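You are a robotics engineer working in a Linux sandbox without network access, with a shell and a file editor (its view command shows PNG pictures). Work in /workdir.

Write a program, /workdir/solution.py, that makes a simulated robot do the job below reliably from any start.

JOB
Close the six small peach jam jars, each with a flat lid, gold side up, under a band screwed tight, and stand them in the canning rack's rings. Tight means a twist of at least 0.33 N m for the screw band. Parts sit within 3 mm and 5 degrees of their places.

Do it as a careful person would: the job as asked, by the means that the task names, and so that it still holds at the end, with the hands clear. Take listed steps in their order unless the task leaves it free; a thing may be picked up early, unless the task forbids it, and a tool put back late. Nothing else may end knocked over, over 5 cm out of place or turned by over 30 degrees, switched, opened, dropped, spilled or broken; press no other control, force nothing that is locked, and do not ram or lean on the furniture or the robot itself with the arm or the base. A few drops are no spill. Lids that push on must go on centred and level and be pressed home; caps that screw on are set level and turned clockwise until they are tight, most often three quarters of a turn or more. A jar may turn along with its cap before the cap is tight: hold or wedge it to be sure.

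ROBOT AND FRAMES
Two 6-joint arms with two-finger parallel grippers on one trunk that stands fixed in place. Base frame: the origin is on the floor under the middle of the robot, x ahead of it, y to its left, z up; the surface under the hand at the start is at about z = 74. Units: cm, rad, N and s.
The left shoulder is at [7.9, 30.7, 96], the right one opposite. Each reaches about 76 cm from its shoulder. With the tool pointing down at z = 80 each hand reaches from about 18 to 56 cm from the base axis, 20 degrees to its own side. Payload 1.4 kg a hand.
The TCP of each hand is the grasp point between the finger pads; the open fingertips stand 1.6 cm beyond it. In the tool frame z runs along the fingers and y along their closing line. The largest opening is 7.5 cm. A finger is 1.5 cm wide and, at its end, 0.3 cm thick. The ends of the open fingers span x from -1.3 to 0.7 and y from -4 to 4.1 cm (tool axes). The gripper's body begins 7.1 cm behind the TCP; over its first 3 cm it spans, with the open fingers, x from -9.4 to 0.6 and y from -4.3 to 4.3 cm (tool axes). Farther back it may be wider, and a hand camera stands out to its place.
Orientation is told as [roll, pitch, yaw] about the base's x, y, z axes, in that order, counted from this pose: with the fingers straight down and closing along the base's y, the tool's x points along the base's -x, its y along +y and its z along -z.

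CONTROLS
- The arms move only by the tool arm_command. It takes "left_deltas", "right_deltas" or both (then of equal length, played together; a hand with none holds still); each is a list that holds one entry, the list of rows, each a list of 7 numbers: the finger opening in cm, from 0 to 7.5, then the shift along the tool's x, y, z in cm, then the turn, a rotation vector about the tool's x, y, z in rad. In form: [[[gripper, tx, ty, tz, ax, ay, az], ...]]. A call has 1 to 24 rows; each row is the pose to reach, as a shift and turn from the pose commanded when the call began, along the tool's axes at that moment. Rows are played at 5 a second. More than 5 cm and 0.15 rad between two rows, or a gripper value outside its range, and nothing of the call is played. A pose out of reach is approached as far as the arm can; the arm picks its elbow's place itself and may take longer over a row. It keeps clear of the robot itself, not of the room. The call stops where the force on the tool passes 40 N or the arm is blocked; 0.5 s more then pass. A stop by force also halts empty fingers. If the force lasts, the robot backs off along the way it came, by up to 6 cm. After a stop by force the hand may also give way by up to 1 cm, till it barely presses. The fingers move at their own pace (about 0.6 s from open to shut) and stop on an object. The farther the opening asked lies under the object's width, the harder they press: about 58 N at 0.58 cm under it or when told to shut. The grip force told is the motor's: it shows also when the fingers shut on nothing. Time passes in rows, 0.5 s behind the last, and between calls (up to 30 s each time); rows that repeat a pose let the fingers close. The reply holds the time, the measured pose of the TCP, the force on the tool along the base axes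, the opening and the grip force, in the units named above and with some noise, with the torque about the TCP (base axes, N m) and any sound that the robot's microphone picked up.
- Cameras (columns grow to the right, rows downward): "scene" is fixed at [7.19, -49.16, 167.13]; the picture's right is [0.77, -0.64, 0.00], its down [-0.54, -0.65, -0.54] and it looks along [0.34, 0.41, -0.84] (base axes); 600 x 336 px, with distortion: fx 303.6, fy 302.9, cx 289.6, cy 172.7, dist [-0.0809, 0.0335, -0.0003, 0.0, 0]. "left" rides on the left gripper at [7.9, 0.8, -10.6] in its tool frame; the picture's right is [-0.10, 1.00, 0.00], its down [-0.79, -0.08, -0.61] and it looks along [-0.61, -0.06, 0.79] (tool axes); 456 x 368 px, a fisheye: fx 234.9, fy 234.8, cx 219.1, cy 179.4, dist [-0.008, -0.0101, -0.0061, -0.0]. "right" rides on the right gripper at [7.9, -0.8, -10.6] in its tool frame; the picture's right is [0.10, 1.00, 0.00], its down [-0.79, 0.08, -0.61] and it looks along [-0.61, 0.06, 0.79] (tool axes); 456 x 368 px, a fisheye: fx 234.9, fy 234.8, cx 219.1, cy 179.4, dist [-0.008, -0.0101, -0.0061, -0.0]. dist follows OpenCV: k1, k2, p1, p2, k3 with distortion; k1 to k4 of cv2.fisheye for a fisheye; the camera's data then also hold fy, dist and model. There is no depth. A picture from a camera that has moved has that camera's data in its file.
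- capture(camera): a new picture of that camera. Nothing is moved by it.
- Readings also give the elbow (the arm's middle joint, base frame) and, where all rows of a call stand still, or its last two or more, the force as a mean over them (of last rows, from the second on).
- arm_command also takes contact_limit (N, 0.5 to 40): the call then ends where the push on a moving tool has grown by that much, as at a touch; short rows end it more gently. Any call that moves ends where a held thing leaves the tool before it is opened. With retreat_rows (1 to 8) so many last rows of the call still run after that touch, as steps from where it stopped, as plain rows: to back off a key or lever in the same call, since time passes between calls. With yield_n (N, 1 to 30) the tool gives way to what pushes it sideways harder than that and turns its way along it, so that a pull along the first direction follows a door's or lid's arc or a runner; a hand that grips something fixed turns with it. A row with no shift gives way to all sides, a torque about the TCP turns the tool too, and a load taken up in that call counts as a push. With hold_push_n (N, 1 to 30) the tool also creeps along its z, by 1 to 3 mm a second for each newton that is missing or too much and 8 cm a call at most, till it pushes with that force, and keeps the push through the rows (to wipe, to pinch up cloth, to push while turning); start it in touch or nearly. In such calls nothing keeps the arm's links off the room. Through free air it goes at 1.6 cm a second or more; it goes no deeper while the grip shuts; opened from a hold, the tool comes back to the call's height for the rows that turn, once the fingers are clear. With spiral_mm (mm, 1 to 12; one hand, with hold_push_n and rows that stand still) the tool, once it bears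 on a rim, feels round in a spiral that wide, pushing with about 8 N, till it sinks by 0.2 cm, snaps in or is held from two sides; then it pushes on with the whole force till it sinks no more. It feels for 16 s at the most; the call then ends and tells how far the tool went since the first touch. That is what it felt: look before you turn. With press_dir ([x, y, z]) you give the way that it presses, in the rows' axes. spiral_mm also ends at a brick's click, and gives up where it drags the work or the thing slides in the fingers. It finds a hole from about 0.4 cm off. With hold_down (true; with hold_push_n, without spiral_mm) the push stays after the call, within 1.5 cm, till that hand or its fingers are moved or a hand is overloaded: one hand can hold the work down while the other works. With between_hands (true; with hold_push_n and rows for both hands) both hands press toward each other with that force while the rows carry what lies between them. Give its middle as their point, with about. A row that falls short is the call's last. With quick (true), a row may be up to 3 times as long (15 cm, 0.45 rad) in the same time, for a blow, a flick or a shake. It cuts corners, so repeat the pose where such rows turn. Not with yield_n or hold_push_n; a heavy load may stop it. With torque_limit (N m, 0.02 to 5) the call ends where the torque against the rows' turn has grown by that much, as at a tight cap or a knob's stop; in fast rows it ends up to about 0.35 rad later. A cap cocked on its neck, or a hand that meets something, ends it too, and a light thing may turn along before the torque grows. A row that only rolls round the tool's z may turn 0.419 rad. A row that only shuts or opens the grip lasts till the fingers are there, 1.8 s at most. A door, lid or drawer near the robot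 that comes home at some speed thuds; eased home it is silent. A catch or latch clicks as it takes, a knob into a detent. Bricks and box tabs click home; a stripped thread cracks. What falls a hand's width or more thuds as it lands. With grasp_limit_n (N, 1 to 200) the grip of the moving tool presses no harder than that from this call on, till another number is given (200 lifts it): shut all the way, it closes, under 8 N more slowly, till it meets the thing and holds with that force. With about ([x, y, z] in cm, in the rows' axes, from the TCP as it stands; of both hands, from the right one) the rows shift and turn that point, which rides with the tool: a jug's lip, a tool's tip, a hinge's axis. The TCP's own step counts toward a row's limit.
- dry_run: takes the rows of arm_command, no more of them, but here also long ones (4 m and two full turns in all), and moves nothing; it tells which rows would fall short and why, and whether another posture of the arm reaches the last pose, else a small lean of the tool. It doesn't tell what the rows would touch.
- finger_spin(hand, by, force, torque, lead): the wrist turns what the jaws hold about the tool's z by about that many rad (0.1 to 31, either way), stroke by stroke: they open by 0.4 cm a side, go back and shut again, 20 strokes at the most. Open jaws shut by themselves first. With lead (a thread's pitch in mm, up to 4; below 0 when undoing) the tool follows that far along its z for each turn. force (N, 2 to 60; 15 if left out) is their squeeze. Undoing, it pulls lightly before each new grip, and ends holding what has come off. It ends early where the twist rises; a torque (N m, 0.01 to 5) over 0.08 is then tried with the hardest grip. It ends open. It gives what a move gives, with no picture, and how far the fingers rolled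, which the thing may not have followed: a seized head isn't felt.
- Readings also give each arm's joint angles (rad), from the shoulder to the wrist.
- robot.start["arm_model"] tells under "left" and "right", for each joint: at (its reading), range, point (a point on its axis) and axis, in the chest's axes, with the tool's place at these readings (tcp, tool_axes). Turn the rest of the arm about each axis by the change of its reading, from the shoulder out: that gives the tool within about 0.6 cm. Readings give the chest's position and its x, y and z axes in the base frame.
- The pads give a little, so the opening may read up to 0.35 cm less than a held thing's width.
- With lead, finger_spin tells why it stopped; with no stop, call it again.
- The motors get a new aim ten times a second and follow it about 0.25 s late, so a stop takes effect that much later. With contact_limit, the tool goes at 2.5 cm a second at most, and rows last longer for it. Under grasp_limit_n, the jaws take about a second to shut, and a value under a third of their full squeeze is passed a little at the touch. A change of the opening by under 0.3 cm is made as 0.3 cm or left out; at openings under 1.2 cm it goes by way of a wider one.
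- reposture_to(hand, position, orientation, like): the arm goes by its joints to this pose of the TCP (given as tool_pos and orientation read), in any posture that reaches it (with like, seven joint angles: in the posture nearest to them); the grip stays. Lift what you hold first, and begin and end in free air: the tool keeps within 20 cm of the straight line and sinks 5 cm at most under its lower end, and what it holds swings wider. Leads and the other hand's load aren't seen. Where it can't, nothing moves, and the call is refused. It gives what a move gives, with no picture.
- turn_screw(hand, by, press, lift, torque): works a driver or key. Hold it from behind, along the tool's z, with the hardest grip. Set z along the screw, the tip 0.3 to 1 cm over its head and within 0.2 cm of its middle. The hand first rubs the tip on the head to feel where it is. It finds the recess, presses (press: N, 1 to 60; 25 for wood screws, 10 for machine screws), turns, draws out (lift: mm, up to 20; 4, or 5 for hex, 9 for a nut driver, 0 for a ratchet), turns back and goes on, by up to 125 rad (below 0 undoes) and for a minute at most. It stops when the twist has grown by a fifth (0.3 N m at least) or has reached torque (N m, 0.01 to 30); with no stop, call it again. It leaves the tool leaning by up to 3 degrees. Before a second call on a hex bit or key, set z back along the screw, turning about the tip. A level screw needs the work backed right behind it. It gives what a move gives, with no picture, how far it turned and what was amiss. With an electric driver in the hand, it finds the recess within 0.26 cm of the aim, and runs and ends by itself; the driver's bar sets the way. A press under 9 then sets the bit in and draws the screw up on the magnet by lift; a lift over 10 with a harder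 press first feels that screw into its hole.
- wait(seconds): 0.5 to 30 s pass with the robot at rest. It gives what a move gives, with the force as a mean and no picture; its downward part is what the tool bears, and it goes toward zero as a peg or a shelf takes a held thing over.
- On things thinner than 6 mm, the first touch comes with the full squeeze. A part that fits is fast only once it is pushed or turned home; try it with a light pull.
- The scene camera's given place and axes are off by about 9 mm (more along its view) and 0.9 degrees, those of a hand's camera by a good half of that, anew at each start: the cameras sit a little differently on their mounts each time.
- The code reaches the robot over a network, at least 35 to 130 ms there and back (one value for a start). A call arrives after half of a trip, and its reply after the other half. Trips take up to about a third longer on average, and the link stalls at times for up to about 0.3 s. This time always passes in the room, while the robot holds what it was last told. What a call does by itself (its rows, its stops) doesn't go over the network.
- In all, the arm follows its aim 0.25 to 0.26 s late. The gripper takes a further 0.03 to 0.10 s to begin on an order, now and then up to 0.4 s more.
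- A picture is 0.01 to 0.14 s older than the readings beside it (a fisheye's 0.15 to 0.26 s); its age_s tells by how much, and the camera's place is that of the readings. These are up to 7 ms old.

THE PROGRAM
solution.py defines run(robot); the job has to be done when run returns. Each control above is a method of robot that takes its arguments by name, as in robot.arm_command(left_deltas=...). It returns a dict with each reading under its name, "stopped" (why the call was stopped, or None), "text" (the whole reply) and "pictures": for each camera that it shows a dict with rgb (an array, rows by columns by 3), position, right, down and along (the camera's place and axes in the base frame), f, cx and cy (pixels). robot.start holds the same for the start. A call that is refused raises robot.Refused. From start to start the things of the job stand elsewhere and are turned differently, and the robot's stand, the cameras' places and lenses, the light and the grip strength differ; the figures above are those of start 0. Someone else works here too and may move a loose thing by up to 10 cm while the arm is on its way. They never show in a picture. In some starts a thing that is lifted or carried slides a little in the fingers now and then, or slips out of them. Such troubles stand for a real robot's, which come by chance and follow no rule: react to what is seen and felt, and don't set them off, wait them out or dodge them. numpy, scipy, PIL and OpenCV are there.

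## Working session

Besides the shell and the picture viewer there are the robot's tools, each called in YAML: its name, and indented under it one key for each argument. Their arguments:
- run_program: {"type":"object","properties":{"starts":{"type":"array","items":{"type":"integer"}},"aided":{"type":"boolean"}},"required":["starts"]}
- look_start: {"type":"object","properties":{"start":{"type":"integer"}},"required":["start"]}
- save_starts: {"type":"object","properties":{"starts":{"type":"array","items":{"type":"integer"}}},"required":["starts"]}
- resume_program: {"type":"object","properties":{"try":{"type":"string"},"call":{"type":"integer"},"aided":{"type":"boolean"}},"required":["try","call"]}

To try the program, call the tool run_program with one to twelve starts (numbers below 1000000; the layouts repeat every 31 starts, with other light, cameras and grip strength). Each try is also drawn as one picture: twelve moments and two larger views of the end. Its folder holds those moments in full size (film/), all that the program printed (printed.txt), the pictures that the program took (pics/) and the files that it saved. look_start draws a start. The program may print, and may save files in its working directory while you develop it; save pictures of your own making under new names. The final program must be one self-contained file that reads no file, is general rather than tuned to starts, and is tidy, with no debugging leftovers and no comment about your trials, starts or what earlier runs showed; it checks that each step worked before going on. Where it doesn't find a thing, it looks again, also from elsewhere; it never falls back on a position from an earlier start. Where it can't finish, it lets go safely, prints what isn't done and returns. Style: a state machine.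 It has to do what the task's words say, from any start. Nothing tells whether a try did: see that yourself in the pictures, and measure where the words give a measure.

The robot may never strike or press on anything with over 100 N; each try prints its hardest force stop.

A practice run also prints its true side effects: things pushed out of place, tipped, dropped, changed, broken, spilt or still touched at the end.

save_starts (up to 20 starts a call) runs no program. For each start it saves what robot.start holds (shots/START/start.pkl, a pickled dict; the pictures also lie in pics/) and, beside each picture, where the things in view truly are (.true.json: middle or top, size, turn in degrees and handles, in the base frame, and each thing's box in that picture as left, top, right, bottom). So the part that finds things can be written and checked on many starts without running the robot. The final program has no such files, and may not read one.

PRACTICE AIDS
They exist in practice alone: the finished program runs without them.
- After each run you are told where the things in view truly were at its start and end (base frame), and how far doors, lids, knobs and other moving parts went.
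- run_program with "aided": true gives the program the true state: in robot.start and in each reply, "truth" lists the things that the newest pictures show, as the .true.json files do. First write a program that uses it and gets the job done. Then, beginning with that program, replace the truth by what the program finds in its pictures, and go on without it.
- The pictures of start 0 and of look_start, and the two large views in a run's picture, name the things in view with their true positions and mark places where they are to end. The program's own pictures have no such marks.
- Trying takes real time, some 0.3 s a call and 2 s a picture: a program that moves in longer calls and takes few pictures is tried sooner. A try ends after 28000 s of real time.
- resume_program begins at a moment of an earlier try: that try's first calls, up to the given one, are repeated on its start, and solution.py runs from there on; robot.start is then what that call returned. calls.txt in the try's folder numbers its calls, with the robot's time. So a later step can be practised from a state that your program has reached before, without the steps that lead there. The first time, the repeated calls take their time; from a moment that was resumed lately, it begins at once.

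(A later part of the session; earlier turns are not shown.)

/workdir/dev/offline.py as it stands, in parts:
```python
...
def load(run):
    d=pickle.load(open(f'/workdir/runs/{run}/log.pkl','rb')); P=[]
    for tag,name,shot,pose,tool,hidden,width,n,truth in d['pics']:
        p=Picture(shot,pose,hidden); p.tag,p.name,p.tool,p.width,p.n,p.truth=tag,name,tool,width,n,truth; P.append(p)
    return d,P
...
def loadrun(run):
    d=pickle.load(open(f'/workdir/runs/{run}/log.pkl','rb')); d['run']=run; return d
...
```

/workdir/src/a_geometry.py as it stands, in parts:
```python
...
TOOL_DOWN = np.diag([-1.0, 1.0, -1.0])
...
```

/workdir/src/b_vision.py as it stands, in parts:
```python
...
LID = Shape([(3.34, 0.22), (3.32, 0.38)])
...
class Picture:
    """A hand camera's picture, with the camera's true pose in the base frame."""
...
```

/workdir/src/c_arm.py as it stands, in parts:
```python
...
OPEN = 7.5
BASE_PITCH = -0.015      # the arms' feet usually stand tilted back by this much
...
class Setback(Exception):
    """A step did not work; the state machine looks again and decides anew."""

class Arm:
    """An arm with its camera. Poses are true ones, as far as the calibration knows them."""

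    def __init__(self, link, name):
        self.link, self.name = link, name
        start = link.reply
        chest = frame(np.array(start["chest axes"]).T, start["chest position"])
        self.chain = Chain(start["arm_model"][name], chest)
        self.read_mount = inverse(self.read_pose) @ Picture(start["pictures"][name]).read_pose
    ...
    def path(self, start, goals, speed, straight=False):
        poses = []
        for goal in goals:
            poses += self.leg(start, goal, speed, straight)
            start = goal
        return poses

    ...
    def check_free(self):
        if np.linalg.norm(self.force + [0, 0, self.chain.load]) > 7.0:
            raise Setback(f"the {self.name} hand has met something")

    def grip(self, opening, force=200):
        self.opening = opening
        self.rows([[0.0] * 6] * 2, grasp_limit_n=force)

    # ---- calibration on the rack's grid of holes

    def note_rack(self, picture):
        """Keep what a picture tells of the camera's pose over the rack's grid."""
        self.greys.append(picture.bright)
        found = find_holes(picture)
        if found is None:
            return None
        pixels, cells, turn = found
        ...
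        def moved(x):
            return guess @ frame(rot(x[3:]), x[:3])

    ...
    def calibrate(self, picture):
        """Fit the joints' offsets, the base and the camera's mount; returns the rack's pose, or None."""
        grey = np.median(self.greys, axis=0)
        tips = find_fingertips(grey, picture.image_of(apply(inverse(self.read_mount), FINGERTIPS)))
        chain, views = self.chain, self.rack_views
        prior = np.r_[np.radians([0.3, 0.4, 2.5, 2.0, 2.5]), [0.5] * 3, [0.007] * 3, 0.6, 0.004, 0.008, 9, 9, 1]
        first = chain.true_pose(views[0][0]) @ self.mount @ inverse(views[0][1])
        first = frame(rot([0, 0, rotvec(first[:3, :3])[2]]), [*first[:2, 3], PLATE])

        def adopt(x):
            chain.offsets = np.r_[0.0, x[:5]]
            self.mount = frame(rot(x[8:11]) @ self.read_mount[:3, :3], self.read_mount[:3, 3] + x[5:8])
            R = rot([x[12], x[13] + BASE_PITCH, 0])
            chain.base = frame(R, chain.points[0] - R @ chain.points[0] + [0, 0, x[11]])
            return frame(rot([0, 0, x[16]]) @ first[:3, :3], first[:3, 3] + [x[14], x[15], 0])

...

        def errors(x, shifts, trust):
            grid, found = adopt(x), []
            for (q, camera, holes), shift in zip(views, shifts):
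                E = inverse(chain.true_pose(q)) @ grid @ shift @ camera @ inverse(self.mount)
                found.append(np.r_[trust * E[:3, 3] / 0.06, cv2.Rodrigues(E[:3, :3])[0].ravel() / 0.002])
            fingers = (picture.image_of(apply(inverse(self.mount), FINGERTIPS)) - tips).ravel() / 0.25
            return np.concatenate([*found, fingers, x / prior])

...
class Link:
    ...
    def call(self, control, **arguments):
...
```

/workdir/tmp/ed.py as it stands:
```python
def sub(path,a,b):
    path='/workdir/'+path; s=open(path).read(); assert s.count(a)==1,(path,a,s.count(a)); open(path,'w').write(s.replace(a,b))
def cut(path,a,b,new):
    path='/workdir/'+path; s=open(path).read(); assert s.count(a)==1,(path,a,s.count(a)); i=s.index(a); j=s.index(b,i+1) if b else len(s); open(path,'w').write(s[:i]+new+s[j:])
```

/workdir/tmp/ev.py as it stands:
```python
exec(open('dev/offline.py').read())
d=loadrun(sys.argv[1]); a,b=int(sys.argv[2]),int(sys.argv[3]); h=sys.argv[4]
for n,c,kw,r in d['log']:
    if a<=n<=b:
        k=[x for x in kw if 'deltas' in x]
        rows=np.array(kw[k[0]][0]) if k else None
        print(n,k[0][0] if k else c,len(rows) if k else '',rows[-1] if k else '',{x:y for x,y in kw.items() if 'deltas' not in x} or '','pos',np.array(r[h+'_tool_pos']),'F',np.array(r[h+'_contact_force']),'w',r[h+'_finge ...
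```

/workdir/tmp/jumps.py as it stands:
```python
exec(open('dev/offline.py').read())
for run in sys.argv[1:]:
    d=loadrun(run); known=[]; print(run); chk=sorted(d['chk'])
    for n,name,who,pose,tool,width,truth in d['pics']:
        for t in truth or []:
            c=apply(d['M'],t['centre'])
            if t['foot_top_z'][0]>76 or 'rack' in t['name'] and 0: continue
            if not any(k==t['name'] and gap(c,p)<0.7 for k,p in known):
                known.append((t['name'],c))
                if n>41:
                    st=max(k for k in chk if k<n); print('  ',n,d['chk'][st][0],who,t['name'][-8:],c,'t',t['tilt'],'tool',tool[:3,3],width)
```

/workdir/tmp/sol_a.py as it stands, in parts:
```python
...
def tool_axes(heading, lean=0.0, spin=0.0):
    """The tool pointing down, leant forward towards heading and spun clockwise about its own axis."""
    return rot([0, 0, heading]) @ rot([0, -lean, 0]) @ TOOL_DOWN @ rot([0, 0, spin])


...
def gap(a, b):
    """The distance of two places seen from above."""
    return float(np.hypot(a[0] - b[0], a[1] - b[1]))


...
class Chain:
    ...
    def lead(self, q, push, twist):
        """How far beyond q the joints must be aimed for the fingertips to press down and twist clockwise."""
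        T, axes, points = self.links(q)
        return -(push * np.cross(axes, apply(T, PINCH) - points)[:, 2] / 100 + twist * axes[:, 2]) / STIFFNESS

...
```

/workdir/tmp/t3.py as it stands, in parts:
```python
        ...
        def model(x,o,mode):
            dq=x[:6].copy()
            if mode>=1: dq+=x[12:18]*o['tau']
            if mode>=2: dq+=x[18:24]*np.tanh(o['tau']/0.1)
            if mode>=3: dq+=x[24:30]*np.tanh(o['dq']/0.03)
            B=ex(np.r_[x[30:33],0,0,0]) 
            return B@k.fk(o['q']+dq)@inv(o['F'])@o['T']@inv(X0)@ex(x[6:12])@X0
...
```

```bash
cd /workdir; awk '$1>=455 && $1<=464' runs/021_start2/printed.txt | cut -c1-200;  python tmp/ev.py 021_start2 456 462 right | cut -c1-200;  awk '$1>=669 && $1<=680' runs/021_start2/printed.txt | cut -c1-200;  python tmp/ev.py 021_start2 670 678 right | cut -c1-200
```

```text
455 PUT_BAND 
   457 locate BAND d[0.07 0.05 0.08] s0.79/1.00 true-est [ 0.31 -0.12 -0.08] t0
   459 last_loo BAND d[ 0.    0.01 -0.  ] s0.89/1.00 true-est [ 0.3  -0.13 -0.08] t0
461 RECOVER 
464 SURVEY 
456 r 12 [ 7.5  16.66 23.45  9.87 -0.05  0.19 -0.25]  pos [ 33.82 -27.5   83.77] F [1.  0.5 1.6] w 7.5 0.1  
458 r 5 [ 7.5   3.44 -0.83  6.05  0.    0.02  0.01]  pos [ 30.72 -26.11  77.5 ] F [0.3 0.3 1.9] w 7.5 0.1  
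460 r 2 [ 7.5  -0.07  0.07 -0.09  0.   -0.   -0.01]  pos [ 30.8  -26.08  77.56] F [-0.2 -0.7  0.3] w 7.5 0.0  
461 r 5 [ 7.5   0.02 -0.02  1.77  0.   -0.   -0.01]  pos [ 30.97 -26.09  76.74] F [-1.   0.4 10. ] w 7.5 0.0  
462 r 2 [7.5 0.  0.  0.  0.  0.  0. ] {'grasp_limit_n': 200} pos [ 30.97 -26.06  76.75] F [-1.1  0.1 10.2] w 7.5 0.1  
669 PUT_BAND 
   671 locate BAND d[0.1  0.02 0.02] s0.74/1.00 true-est [ 0.35 -0.04 -0.02] t0
   673 last_loo BAND d[0.   0.03 0.03] s0.85/1.00 true-est [ 0.35 -0.07 -0.05] t0
677 RECOVER 
680 SURVEY 
670 r 12 [ 7.5  16.77 23.71  9.67 -0.05  0.19 -0.26]  pos [ 34.06 -27.37  83.77] F [ 0.1 -0.5  0.7] w 7.5 0.1  
672 r 6 [ 7.5   3.66 -1.    6.1  -0.    0.02 -0.  ]  pos [ 30.75 -26.01  77.57] F [ 0.4 -0.3  0.4] w 7.5 0.0  
674 r 2 [7.5  0.01 0.06 0.02 0.   0.   0.  ]  pos [ 30.6  -25.91  77.4 ] F [-1.3 -0.5  0.6] w 7.5 0.1  
675 r 2 [ 7.5  -0.17  0.07 -0.15 -0.   -0.    0.  ]  pos [ 30.64 -25.93  77.41] F [ 1.5  0.  -0.9] w 7.5 0.1  
676 r 2 [ 7.5  -0.12  0.07 -0.14  0.   -0.01  0.  ]  pos [ 30.73 -25.97  77.5 ] F [ 0.1 -0.4 -1. ] w 7.5 0.0  
677 r 5 [ 7.5   0.02  0.03  1.76  0.   -0.   -0.01]  pos [ 31.08 -25.9   76.76] F [-0.5 -1.1  8.7] w 7.5 0.0  
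678 r 2 [7.5 0.  0.  0.  0.  0.  0. ] {'grasp_limit_n': 200} pos [ 31.08 -25.9   76.76] F [-0.5  0.1  8.9] w 7.5 0.1  
```

```bash
cd /workdir
python - <<'E'
exec(open('/workdir/dev/offline.py').read())
d=loadrun('021_start2')
for i,(n,c,kw,r) in enumerate(d['log']):
    if r['right_contact_force'][2]>6:
        R=Rotation.from_euler("xyz", r["right_orientation"]).as_matrix()@TOOL_DOWN; r0=d['log'][i-1][3]
        print(n,R.T@r['right_contact_force'],R.T@r['right_wrist_torque'],'before',R.T@r0['right_wrist_torque'],r['right_tool_pos'])
E
awk '/OFF/' runs/021_start3/printed.txt; python - <<'E'
exec(open('/workdir/dev/offline.py').read())
c=pickle.load(open('/workdir/cache/0.pkl','rb')); m=c['start']['arm_model']['right']
for k,v in m.items(): print(k,np.array(v))
E
```

```text
461 [  0.81  -0.25 -10.02] [0.4  0.01 0.01] before [-0.01 -0.   -0.01] [30.97, -26.09, 76.74]
462 [  0.68  -0.54 -10.22] [ 0.35 -0.05  0.  ] before [0.4  0.01 0.01] [30.97, -26.06, 76.75]
677 [-0.54 -1.09 -8.7 ] [ 0.29  0.03 -0.03] before [-0.01 -0.01  0.01] [31.08, -25.9, 76.76]
678 [ 0.2  -0.16 -8.91] [ 0.32  0.01 -0.04] before [ 0.29  0.03 -0.03] [31.08, -25.9, 76.76]
1066 [ 0.44 -0.46 -9.82] [ 0.31  0.06 -0.03] before [-0.    0.   -0.02] [30.73, -25.67, 76.76]
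1067 [-0.41 -0.93 -9.  ] [ 0.33  0.03 -0.04] before [ 0.31  0.06 -0.03] [30.73, -25.67, 76.76]
1352 [ -0.84  -0.58 -10.49] [ 0.42 -0.03 -0.01] before [-0.04  0.03  0.02] [30.39, -25.4, 76.75]
1353 [ -0.37  -0.02 -10.1 ] [ 0.36 -0.07 -0.01] before [ 0.42 -0.03 -0.01] [30.39, -25.4, 76.76]
1395 [ -0.75  -0.68 -12.  ] [ 0.43 -0.01 -0.05] before [ 0.03 -0.01  0.05] [30.48, -25.3, 76.96]
1396 [  0.08  -0.11 -11.21] [ 0.39 -0.01 -0.03] before [ 0.43 -0.01 -0.05] [30.48, -25.29, 76.97]
1439 [-0.66  0.42 -9.49] [ 0.37 -0.08 -0.03] before [-0.02 -0.02  0.  ] [30.35, -25.33, 76.71]
1440 [-0.03 -0.12 -9.3 ] [ 0.38 -0.1  -0.06] before [ 0.37 -0.08 -0.03] [30.35, -25.34, 76.71]
   447 OFF [-0.02  0.19  0.  ] true-est [-0.1   0.15 -0.05] t0
   468 OFF [-0.19  0.06  0.  ] true-est [-0.2   0.05 -0.05] t0
   491 OFF [ 0.06 -0.05  0.  ] true-est [-0.   -0.05 -0.05] t0
   1062 OFF [-0.21  0.15 -0.  ] true-est [-0.2   0.2  -0.05] t0
   2243 OFF [-0.38 -0.07 -0.  ] true-est [-0.3   0.   -0.05] t0
   2265 OFF [-0.1   0.15 -0.  ] true-est [ 0.    0.2  -0.05] t0
   2287 OFF [ 0.02  0.21 -0.  ] true-est [ 0.    0.3  -0.05] t0
   2307 OFF [-0.23  0.23 -0.  ] true-est [-0.1   0.3  -0.05] t0
   2332 OFF [-0.11  0.09 -0.  ] true-est [-0.1   0.1  -0.05] t0
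at [0.17 0.09 0.   1.84 1.22 1.57 0.17]
range [[-2.58  3.02]
 [-1.54  2.06]
 [ 0.    0.  ]
 [ 0.03  3.05]
 [-1.54  1.54]
 [ 0.03  3.11]
 [-2.06  2.06]]
point [[  6.   -30.    -4.09]
 [  7.97 -29.66   0.  ]
 [  7.97 -29.66   0.  ]
 [ 10.18 -29.29  26.3 ]
 [ 34.89 -25.11  23.42]
 [ 38.78 -24.46  16.02]
 [ 34.88 -25.1   12.49]]
axis [[ 0.    0.    1.  ]
 [-0.17  0.99  0.  ]
 [ 0.    0.    0.  ]
 [-0.17  0.99  0.  ]
 [-0.17  0.99  0.  ]
 [-0.99 -0.17  0.  ]
 [-0.    0.   -1.  ]]
slides [False False False False False False False]
tcp [ 30.46 -25.03  -0.6 ]
tool_axes [[-1.  0.  0.]
 [ 0.  1.  0.]
 [-0.  0. -1.]]
```

```bash
cd /workdir; tar czf bak/$(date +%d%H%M).tgz src dev tmp/*.py; cp src/a_geometry.py tmp/old_geometry.py
cat > src/a_geometry.py <<'E'
import time
from contextlib import contextmanager
from dataclasses import dataclass
from itertools import product

import cv2
import numpy as np
from scipy.optimize import least_squares
from scipy.spatial import cKDTree
from scipy.spatial.transform import Rotation

# ---------------------------------------------------------------- geometry (cm, rad; poses come singly or stacked)

X, Y, Z = np.eye(3)
CROSS = np.array([np.cross(np.eye(3), axis) for axis in (X, Y, Z)])
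TOOL_DOWN = np.diag([-1.0, 1.0, -1.0])


def rot(vector):
    return cv2.Rodrigues(np.asarray(vector, float))[0]


def rotvec(R):
    return Rotation.from_matrix(R).as_rotvec()


def about(axis, angle):
    """The rotation about the x, y or z axis."""
    K, angle = CROSS["xyz".index(axis)], np.asarray(angle, float)[..., None, None]
    return np.eye(3) + np.sin(angle) * K + (1 - np.cos(angle)) * (K @ K)


def frame(R, p):
    T = np.zeros(max(R.shape[:-2], np.shape(p)[:-1], key=len) + (4, 4))
    T[..., :3, :3], T[..., :3, 3], T[..., 3, 3] = R, p, 1.0
    return T


def inverse(T):
    return np.linalg.inv(T)


def apply(T, points):
    points = np.asarray(points, float)
    shift = T[..., None, :3, 3] if points.ndim > 1 else T[..., :3, 3]
    return points @ T[..., :3, :3].swapaxes(-1, -2) + shift


def shifted(T, shift):
    return frame(T[..., :3, :3], T[..., :3, 3] + shift)


def raised(T, height):
    return shifted(T, np.multiply.outer(height, Z))


def upright(place):
    return frame(np.eye(3), place)


def turned(T, R):
    """T turned where it is."""
    return frame(R @ T[:3, :3], T[:3, 3])


def tool_axes(heading, lean=0.0, spin=0.0):
    """The tool pointing down, leant forward towards heading and spun clockwise about its own axis."""
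    return about("z", heading) @ about("y", -lean) @ TOOL_DOWN @ about("z", spin)


def between(A, B, share):
    turn = np.multiply.outer(share, rotvec(B[:3, :3] @ A[:3, :3].T))
    return frame(Rotation.from_rotvec(turn).as_matrix() @ A[:3, :3], A[:3, 3] + np.multiply.outer(share, (B - A)[:3, 3]))


def gap(a, b):
    """The distance of two places seen from above."""
    step = np.subtract(a, b)
    return np.hypot(step[..., 0], step[..., 1])


def circle(radius, z, count=72):
    a = np.arange(count) * 2 * np.pi / count
    return np.c_[radius * np.cos(a), radius * np.sin(a), np.full(count, z)]


# ---------------------------------------------------------------- kinematics

JOINTS = [0, 1, 3, 4, 5, 6]
SAG = np.radians([0.0, 0.035, 0.03, 0.3, 0.0, 0.0])             # give of the links, per N m
STIFFNESS = np.array([80.0, 80.0, 80.0, 10.0, 10.0, 10.0])      # of the motors, N m per rad
PINCH = np.array([-0.3, 0.0, 1.2])                              # between the fingertips, in the tool's frame
WEIGHTS = np.array([11.0, 9.0, 4.0, 7.0])                       # N, at the elbow, the wrist, its centre and the hand
BORNE = np.array([[0] * 4, [1] * 4, [0, 1, 1, 1], [0, 0, 1, 1], [0] * 4, [0] * 4])     # by which joints


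class Chain:
    """One arm's kinematics: a turn about the vertical, three pitches in that plane, and the wrist's yaw and roll.

    The joints' angles are those of the motors; offsets, sag and base tell how the arm truly stands."""

    def __init__(self, model, chest):
        points = apply(chest, np.array(model["point"])[JOINTS])
        axes = np.array(model["axis"])[JOINTS] @ chest[:3, :3].T
        U, _, V = np.linalg.svd(np.array(model["tool_axes"]).T)
        tool = chest @ frame(U @ V, model["tcp"])
        centre = points[5] + axes[5] * ((points[4] - points[5]) @ axes[5])
        self.shoulder, self.centre = points[0], apply(inverse(tool), centre)
        flat = self.in_plane(np.vstack([points[1:4], centre]))
        upper, fore, wrist = np.diff(flat)
        self.root = flat[0]
        self.lengths = np.array([abs(upper), abs(fore), wrist * np.exp(1j * self.wrist_angles(tool)[2])])
        q = self.read_joints(tool)
        signs = np.sign(np.sum(self.links(q)[1] * axes, axis=1))
        spans = np.array(model["range"])[JOINTS] - np.array(model["at"])[JOINTS, None]
        self.low, self.high = q + np.sort(signs[:, None] * spans).T
        self.offsets, self.base = np.zeros(6), np.eye(4)

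    def heading_to(self, place):
        return np.arctan2(place[..., 1] - self.shoulder[1], place[..., 0] - self.shoulder[0])

    def distance_to(self, place):
        return gap(place, self.shoulder)

    def in_plane(self, place):
        """A place in the arm's upright plane, as a complex number."""
        return self.distance_to(place) + 1j * (place[..., 2] - self.shoulder[2])

    def wrist_angles(self, T):
        """For a pose of the tool: the wrist's centre in the arm's plane, its heading, and the pitch, yaw and roll."""
        centre = apply(T, self.centre)
        heading = self.heading_to(centre)
        M = about("z", -heading) @ T[..., :3, :3] @ TOOL_DOWN
        return (self.in_plane(centre), heading, np.arctan2(M[..., 0, 2], M[..., 2, 2]),
                -np.arcsin(np.clip(M[..., 1, 2], -1, 1)), np.arctan2(M[..., 1, 0], M[..., 1, 1]))

    def read_joints(self, T):
        """The angles at which the tool reads this pose; the elbow is straight where it is too far."""
        centre, heading, pitch, yaw, roll = self.wrist_angles(T)
        upper, fore, wrist = self.lengths
        span = centre - wrist * np.exp(-1j * pitch) - self.root
        elbow = np.arccos(np.clip(((abs(span) ** 2 - upper ** 2 - fore ** 2) / (2 * upper * fore)).real, -1, 1))
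        shoulder = np.angle((upper + fore * np.exp(-1j * elbow)) / span)
        return np.stack([heading, shoulder, elbow, pitch - shoulder - elbow, yaw, roll], axis=-1)

    def links(self, q):
        """The tool's pose as it reads at these angles, and each joint's axis and place."""
        pitches = np.cumsum(q[..., 1:4], axis=-1)
        flat = self.root + np.cumsum(self.lengths * np.exp(-1j * pitches), axis=-1)
        flat = np.concatenate([np.broadcast_to([0, self.root], flat[..., :2].shape), flat, flat[..., 2:]], axis=-1)
        plane = about("z", q[..., 0])
        points = self.shoulder + flat.real[..., None] * plane[..., None, :, 0] + flat.imag[..., None] * Z
        yawed = plane @ about("y", pitches[..., 2]) @ about("x", q[..., 4])
        R = yawed @ about("z", q[..., 5]) @ TOOL_DOWN
        axes = np.stack([plane[..., 2], *[plane[..., 1]] * 3, yawed[..., 0], yawed[..., 2]], axis=-2)
        return frame(R, points[..., 5, :] - R @ self.centre), axes, points

    def read_pose(self, q):
        return self.links(q)[0]

    def levers(self, q):
        """The torques on the joints (N m): of the arm's weight, of a newton on the fingertips, and of a twist."""
        T, axes, points = self.links(q)
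        masses = np.concatenate([points[..., 2:5, :], apply(T, [[-4.0, 0.0, -10.0], PINCH])], axis=-2)
        arms = (masses[..., None, :, :] - points[..., None, :]) / 100
        lever = axes[..., 1, None] * arms[..., 0] - axes[..., 0, None] * arms[..., 1]
        return (lever[..., :4] * BORNE) @ WEIGHTS, lever[..., 4], -axes[..., 2]

    def sag(self, q, load):
        own, tip, _ = self.levers(q)
        return SAG * (own + np.asarray(load)[..., None] * tip)

    def aim(self, q, push, twist=0.0):
        """The pose to command for the fingertips to stay at q, pressing down (N) and twisting clockwise (N m)."""
        _, tip, turn = self.levers(q)
        return self.read_pose(q + (np.asarray(push)[..., None] * tip + twist * turn) / STIFFNESS)

    def true_pose(self, q, load=0.0):
        return self.base @ self.read_pose(q + self.offsets + self.sag(q, load))

    def true_joints(self, T, load=0.0):
        q = self.read_joints(inverse(self.base) @ T) - self.offsets
        return q - self.sag(q - self.sag(q, load), load)

    def reaches(self, T, margin=0.07, bend=0.25):
        """Whether the arm gets to a pose, clear of its joints' ends and with its elbow this bent."""
        q = self.read_joints(inverse(self.base) @ T)
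        slack = np.minimum(q - self.offsets - self.low, self.high - q + self.offsets).min(axis=-1)
        return (slack > margin) & (q[..., 2] + np.minimum(-self.offsets[2], 0) > bend)


E
cat > tmp/t_chain.py <<'E'
import pickle,time,numpy as np
old={}; exec(open('tmp/old_geometry.py').read(),old)
exec(open('src/a_geometry.py').read())
np.set_printoptions(linewidth=200,suppress=True,precision=3)
for s in (0,3):
  c=pickle.load(open(f'cache/{s}.pkl','rb')); st=c['start']; chest=frame(np.array(st["chest axes"]).T, st["chest position"])
  for h in('left','right'):
    A=old['Chain'](st['arm_model'][h],chest); B=Chain(st['arm_model'][h],chest)
    print(h,B.shoulder,B.root,B.lengths,B.centre,B.low,B.high,np.sign(A.axes.sum(1)))
    log=pickle.load(open(f'runs/021_start{s}/log.pkl','rb'))['log'][::9][:150]; E=[];S=[];Ld=[];Q=[]
    for n,_,_,r in log:
        T=frame(Rotation.from_euler("xyz", r[h+"_orientation"]).as_matrix()@TOOL_DOWN,r[h+'_tool_pos']); q0=np.array(r[h+'_joint angles'])[JOINTS]; qa=A.read_joints(T,q0); q=B.read_joints(T)
        if qa is None: continue
        sg=np.sign(np.sum(A.links(qa)[1]*B.links(q)[1],1)); Q.append(q-sg*q0)
        E.append(np.abs(B.read_pose(q)-T).max()); A.load=4; S.append(sg*A.sag(qa)-B.sag(q,4.0)); Ld.append(np.abs(A.read_pose(qa+A.lead(qa,5,.1))-B.aim(q,5,.1)).max())
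    print(' fk',max(E),'q',np.mean(Q,0),np.std(Q,0),'sag',np.mean(S,0)*1e3,np.std(S,0)*1e3,'lead',max(Ld),sg)
Ts=np.array([T]*40); t=time.time()
for i in range(100): B.reaches(Ts)
print(time.time()-t); t=time.time()
for i in range(100): B.true_pose(B.true_joints(Ts))
print(time.time()-t,np.abs(B.true_pose(B.true_joints(T,4.),4.)-T).max())
E
python tmp/t_chain.py
```

```text
left [ 6.022 29.988 91.91 ] (2.0002501443969467+4.090000000000003j) [26.404+0.j    25.223+0.j     0.004-7.404j] [ -4.405   0.003 -16.626] [-3.02  -3.107 -0.205 -2.867 -1.536 -2.06 ] [2.583 0.489 2.814 0.205 1.536 2.059] [-1.  1.  1.  1.  1.  1.]
 fk 1.4210854715202004e-14 q [ 0.001 -1.572 -0.239 -1.331 -1.572 -0.001] [0.001 0.001 0.001 0.001 0.001 0.001] sag [0.    0.094 0.081 0.808 0.    0.   ] [0.    0.001 0.001 0.009 0.    0.   ] lead 0.00023498087128359657 [-1.  1.  1.  1.  1.  1.]
right [  5.998 -30.012  91.91 ] (1.9991249684399415+4.090000000000003j) [26.395+0.j    25.226+0.j    -0.003-7.398j] [ -4.403  -0.004 -16.628] [-2.584 -3.107 -0.205 -2.866 -1.536 -2.059] [3.019 0.489 2.814 0.205 1.536 2.06 ] [ 1.  1.  1.  1. -1. -1.]
 fk 1.4210854715202004e-14 q [ 0.    -1.57  -0.242 -1.33   1.571 -0.   ] [0.001 0.003 0.004 0.002 0.001 0.001] sag [0.    0.095 0.082 0.818 0.    0.   ] [0.    0.002 0.001 0.013 0.    0.   ] lead 0.0008804996169224921 [ 1.  1.  1.  1. -1. -1.]
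left [ 6.012 29.998 91.92 ] (2.0014246528190864+4.090000000000003j) [26.395+0.j    25.224+0.j    -0.004-7.396j] [ -4.397   0.001 -16.635] [-3.02  -3.107 -0.205 -2.866 -1.536 -2.059] [2.583 0.489 2.814 0.205 1.536 2.059] [-1.  1.  1.  1.  1.  1.]
 fk 1.4210854715202004e-14 q [ 0.    -1.571 -0.24  -1.331 -1.571 -0.   ] [0.001 0.001 0.001 0.001 0.001 0.001] sag [0.    0.088 0.075 0.75  0.    0.   ] [0.    0.021 0.018 0.178 0.    0.   ] lead 0.0002696517504219287 [-1.  1.  1.  1.  1.  1.]
right [  5.988 -30.002  91.92 ] (1.998599669544654+4.090000000000003j) [26.397+0.j    25.22 +0.j     0.004-7.403j] [ -4.408  -0.002 -16.628] [-2.584 -3.107 -0.206 -2.866 -1.536 -2.059] [3.019 0.489 2.814 0.206 1.536 2.06 ] [ 1.  1.  1.  1. -1. -1.]
 fk 1.4210854715202004e-14 q [ 0.    -1.57  -0.241 -1.331  1.571 -0.   ] [0.001 0.001 0.003 0.002 0.001 0.001] sag [0.    0.094 0.081 0.808 0.    0.   ] [0.    0.003 0.002 0.023 0.    0.   ] lead 0.0004466681864983002 [ 1.  1.  1.  1. -1. -1.]
0.007912874221801758
0.06133627891540527 3.478915721188969e-05
```

```bash
cd /workdir; cat > tmp/e1.py <<'E'
exec(open('tmp/ed.py').read())
cut('src/c_arm.py','class Arm:','    # ---- calibration on the rack','''def paced(way, speed):
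    """Rows along a way (the pose for each share of it) that start and end gently, at up to speed cm a row."""
    marks = way(np.linspace(0, 1, 7))
    step = np.linalg.norm(np.diff(marks[:, :3, 3], axis=0), axis=1).max()
    turn = np.linalg.norm(np.diff(marks[:, :3, :3], axis=0), axis=(1, 2)).max() / np.sqrt(2)
    cruise = int(np.ceil(6 * max(step / speed, turn / 0.125, 1e-3)))
    paces = np.array([0.3, 0.7] + [1.0] * (cruise - 2) + [0.7, 0.3] if cruise > 1 else [0.6, 0.4])
    return way(np.cumsum(paces) / paces.sum())


def line(A, B, speed):
    return paced(lambda share: between(A, B, share), speed)


class Arm:
    """An arm with its camera. Poses are true ones, as far as the calibration knows them."""

    def __init__(self, link, name):
        self.link, self.name = link, name
        start = link.reply
        self.chain = Chain(start["arm_model"][name], frame(np.array(start["chest axes"]).T, start["chest position"]))
        self.mount = self.read_mount = inverse(self.read_pose) @ Picture(start["pictures"][name]).read_pose
        self.hidden = None              # the pixels that the hand itself covers
        self.opening = OPEN
        self.load = 0.0                 # N, the weight that the hand bears
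        self.aim = None                 # the commanded pose, while the hand presses
        self.hold = None
        self.rack_views, self.greys = [], []

    def reading(self, what):
        return self.link.reply[f"{self.name}_{what}"]

    @property
    def read_pose(self):
        R = Rotation.from_euler("xyz", self.reading("orientation")).as_matrix()
        return frame(R @ TOOL_DOWN, self.reading("tool_pos"))

    @property
    def joints(self):
        return self.chain.read_joints(self.read_pose)

    @property
    def pose(self):
        return self.chain.true_pose(self.joints, self.load)

    @property
    def width(self):
        return self.reading("finger_gap")

    @property
    def force(self):
        """What the hand feels beside its load."""
        return self.reading("contact_force") + self.load * Z

    @property
    def touches(self):
        return self.force[2] > 5.5 or np.linalg.norm(self.force) > 12.0

    def look(self):
        time.sleep(0.5)                 # pictures are older than the readings, so the arm must have come to rest
        picture = Picture(self.link.call("capture", camera=self.name)["pictures"][self.name], hidden=self.hidden)
        picture.joints, picture.tool, picture.pose = self.joints, self.pose, self.pose @ self.mount
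        return picture

    def sweep(self, A, B, speed):
        """Rows from A to B on which all joints move evenly."""
        chain = self.chain
        a, b = chain.read_joints(inverse(chain.base) @ np.array([A, B]))
        return paced(lambda share: chain.base @ chain.read_pose(a + np.outer(share, b - a)), speed)

    def play(self, poses, push=None, twist=0.0, load=None, **limit):
        """Follow the poses row by row; tells whether the given limit ended the move.

        The soft joints are aimed beyond the poses, so that they bear the load (N) and the fingertips press
        straight down with push (N, one number or one for each pose) and twist clockwise (N m)."""
        chain, poses = self.chain, np.array(poses)
        if not chain.reaches(poses, margin=-0.1, bend=0.02).all():
            raise Setback(f"a pose is out of the {self.name} arm's reach")
        origin = chain.aim(self.joints, -self.load) if self.aim is None else self.aim
        loads = np.interp(np.arange(len(poses)), [-1, min(3, len(poses) - 1)],
                          [self.load, self.load if load is None else load])
        aims = chain.aim(chain.true_joints(poses, loads), (0.0 if push is None else push) - loads, twist)
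        self.aim, self.load = None, loads[-1]
        for first in range(0, len(aims), 24):
            part = aims[first:first + 24]
            steps = inverse(origin) @ part
            if self.rows(np.c_[steps[:, :3, 3], rotvec(steps[:, :3, :3])], **limit):
                return True
            origin = part[-1]
        self.aim = None if push is None else origin
        return False

    def rows(self, rows, **options):
        rows = [[float(v) for v in (self.opening, *row)] for row in rows]
        stopped = self.link.call("arm_command", **{f"{self.name}_deltas": [rows]}, **options)["stopped"]
        if stopped and not ("torque_limit" in options and "torque" in stopped):
            raise Setback(stopped)
        return bool(stopped)

    def move(self, goal, speed=1.0, **options):
        self.play([*line(self.pose, goal, speed), goal], **options)

    def is_at(self, goal, within):
        error = inverse(self.pose) @ goal
        return np.all(np.abs(error[:3, 3]) < within) and np.linalg.norm(rotvec(error[:3, :3])) < 0.015

    def settle(self, goal, within, tries=4):
        """Creep to the goal until the tool is this near it along each of its axes, or touches something."""
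        for _ in range(tries):
            if self.is_at(goal, within) or self.touches:
                break
            self.play(line(self.pose, goal, 1.0))

    def descend(self, goal, step):
        """Go straight down in short steps, each of which mends the drift of the last; tells whether the way was free."""
        height = self.pose[2, 3] - goal[2, 3]
        for rest in np.linspace(height, 0, max(int(np.ceil(height / step)), 1) + 1)[1:]:
            self.play(line(self.pose, raised(goal, rest), 0.6))
            if self.touches:
                return False
        return True

    def grip(self, opening, force=200):
        self.opening = opening
        self.rows(np.zeros((2, 6)), grasp_limit_n=force)

''')
sub('src/c_arm.py','R = rot([x[12], x[13] + BASE_PITCH, 0])\n            chain.base = frame(R, chain.points[0] - R @ chain.points[0] + [0, 0, x[11]])','R = rot([x[12], x[13] + BASE_PITCH, 0])\n            chain.base = frame(R, chain.shoulder - R @ chain.shoulder + x[11] * Z)')
cut('src/c_arm.py','        def errors(x, shifts, trust):','            fingers = ','''        def errors(x, shifts, trust):
            grid = adopt(x)
            E = inverse(chain.true_pose(joints)) @ grid @ np.array(shifts) @ cameras @ inverse(self.mount)
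            misses = np.c_[trust * E[:, :3, 3] / 0.06, rotvec(E[:, :3, :3]) / 0.002].ravel()
''')
sub('src/c_arm.py','return np.concatenate([*found, fingers, x / prior])','return np.concatenate([misses, fingers, x / prior])')
sub('src/c_arm.py','        chain, views = self.chain, self.rack_views\n','        chain, views = self.chain, self.rack_views\n        joints, cameras = (np.array([view[k] for view in views]) for k in (0, 1))\n')
E
python tmp/e1.py
python - <<'E'
import pickle,glob,numpy as np,shutil,os
os.chdir('/workdir')
if not os.path.exists('cache_old'): shutil.copytree('cache','cache_old')
for f in glob.glob('cache_old/*.pkl'):
    c=pickle.load(open(f,'rb'))
    if 'rack' not in c: print('skip',f); continue
    for h in('left','right'):
        o=np.array(c[h][0]); o+=np.array([0,.094,.081,.81,0,0])*1e-3
        if h=='right': o[4:]*=-1
        c[h]=(o,*c[h][1:])
    pickle.dump(c,open(f.replace('cache_old','cache'),'wb'))
E
ls cache shots; ls -la tmp/layouts.pkl; python - <<'E'
import pickle
l=pickle.load(open('/workdir/tmp/layouts.pkl','rb'))
for s in l: print(s,round(l[s][1],1),[(round(p[0]),round(p[1])) for n,p in l[s][0] if n=='band'])
E
```

```text
cache:
0.pkl
1.pkl
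10.pkl
12.pkl
13.pkl
14.pkl
15.pkl
19.pkl
2.pkl
3.pkl
5.pkl
6.pkl
8.pkl
9.pkl

shots:
0
1
10
11
12
13
14
15
16
17
18
19
2
3
4
5
6
7
8
9
-rw-r--r-- 1 agent agent 12466 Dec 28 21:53 tmp/layouts.pkl
0 16.6 [(52, 41), (34, 12), (32, -6), (32, -17), (32, -40), (31, 57)]
1 16.0 [(38, 2), (43, 49), (36, -8), (36, -24), (36, 34), (38, 66)]
2 15.5 [(69, -34), (32, -6), (29, 32), (34, 43), (30, -26), (30, 54)]
3 16.1 [(31, 6), (33, 25), (35, 36), (31, -19), (34, 59), (35, -39)]
5 16.7 [(31, -8), (54, 62), (31, -22), (32, 29), (35, 39), (31, -37)]
6 16.7 [(52, 46), (23, 9), (28, -9), (28, -23), (19, 68), (22, 53)]
8 15.9 [(39, -16), (38, -26), (36, 30), (38, 43), (40, 60), (37, -43)]
10 15.3 [(47, -8), (26, -8), (30, 35), (28, -20), (32, 24), (31, 54)]
12 16.0 [(30, 9), (30, -14), (35, -32), (29, 32), (29, 43), (38, -51)]
13 18.5 [(56, -17), (31, 38), (26, -18), (28, -38), (30, 67)]
14 15.7 [(59, -8), (21, -31), (22, 35), (19, -22), (22, 48), (21, 70)]
19 15.9 [(37, -19), (34, 17), (58, 16), (37, 41), (36, -39), (36, -50)]
```

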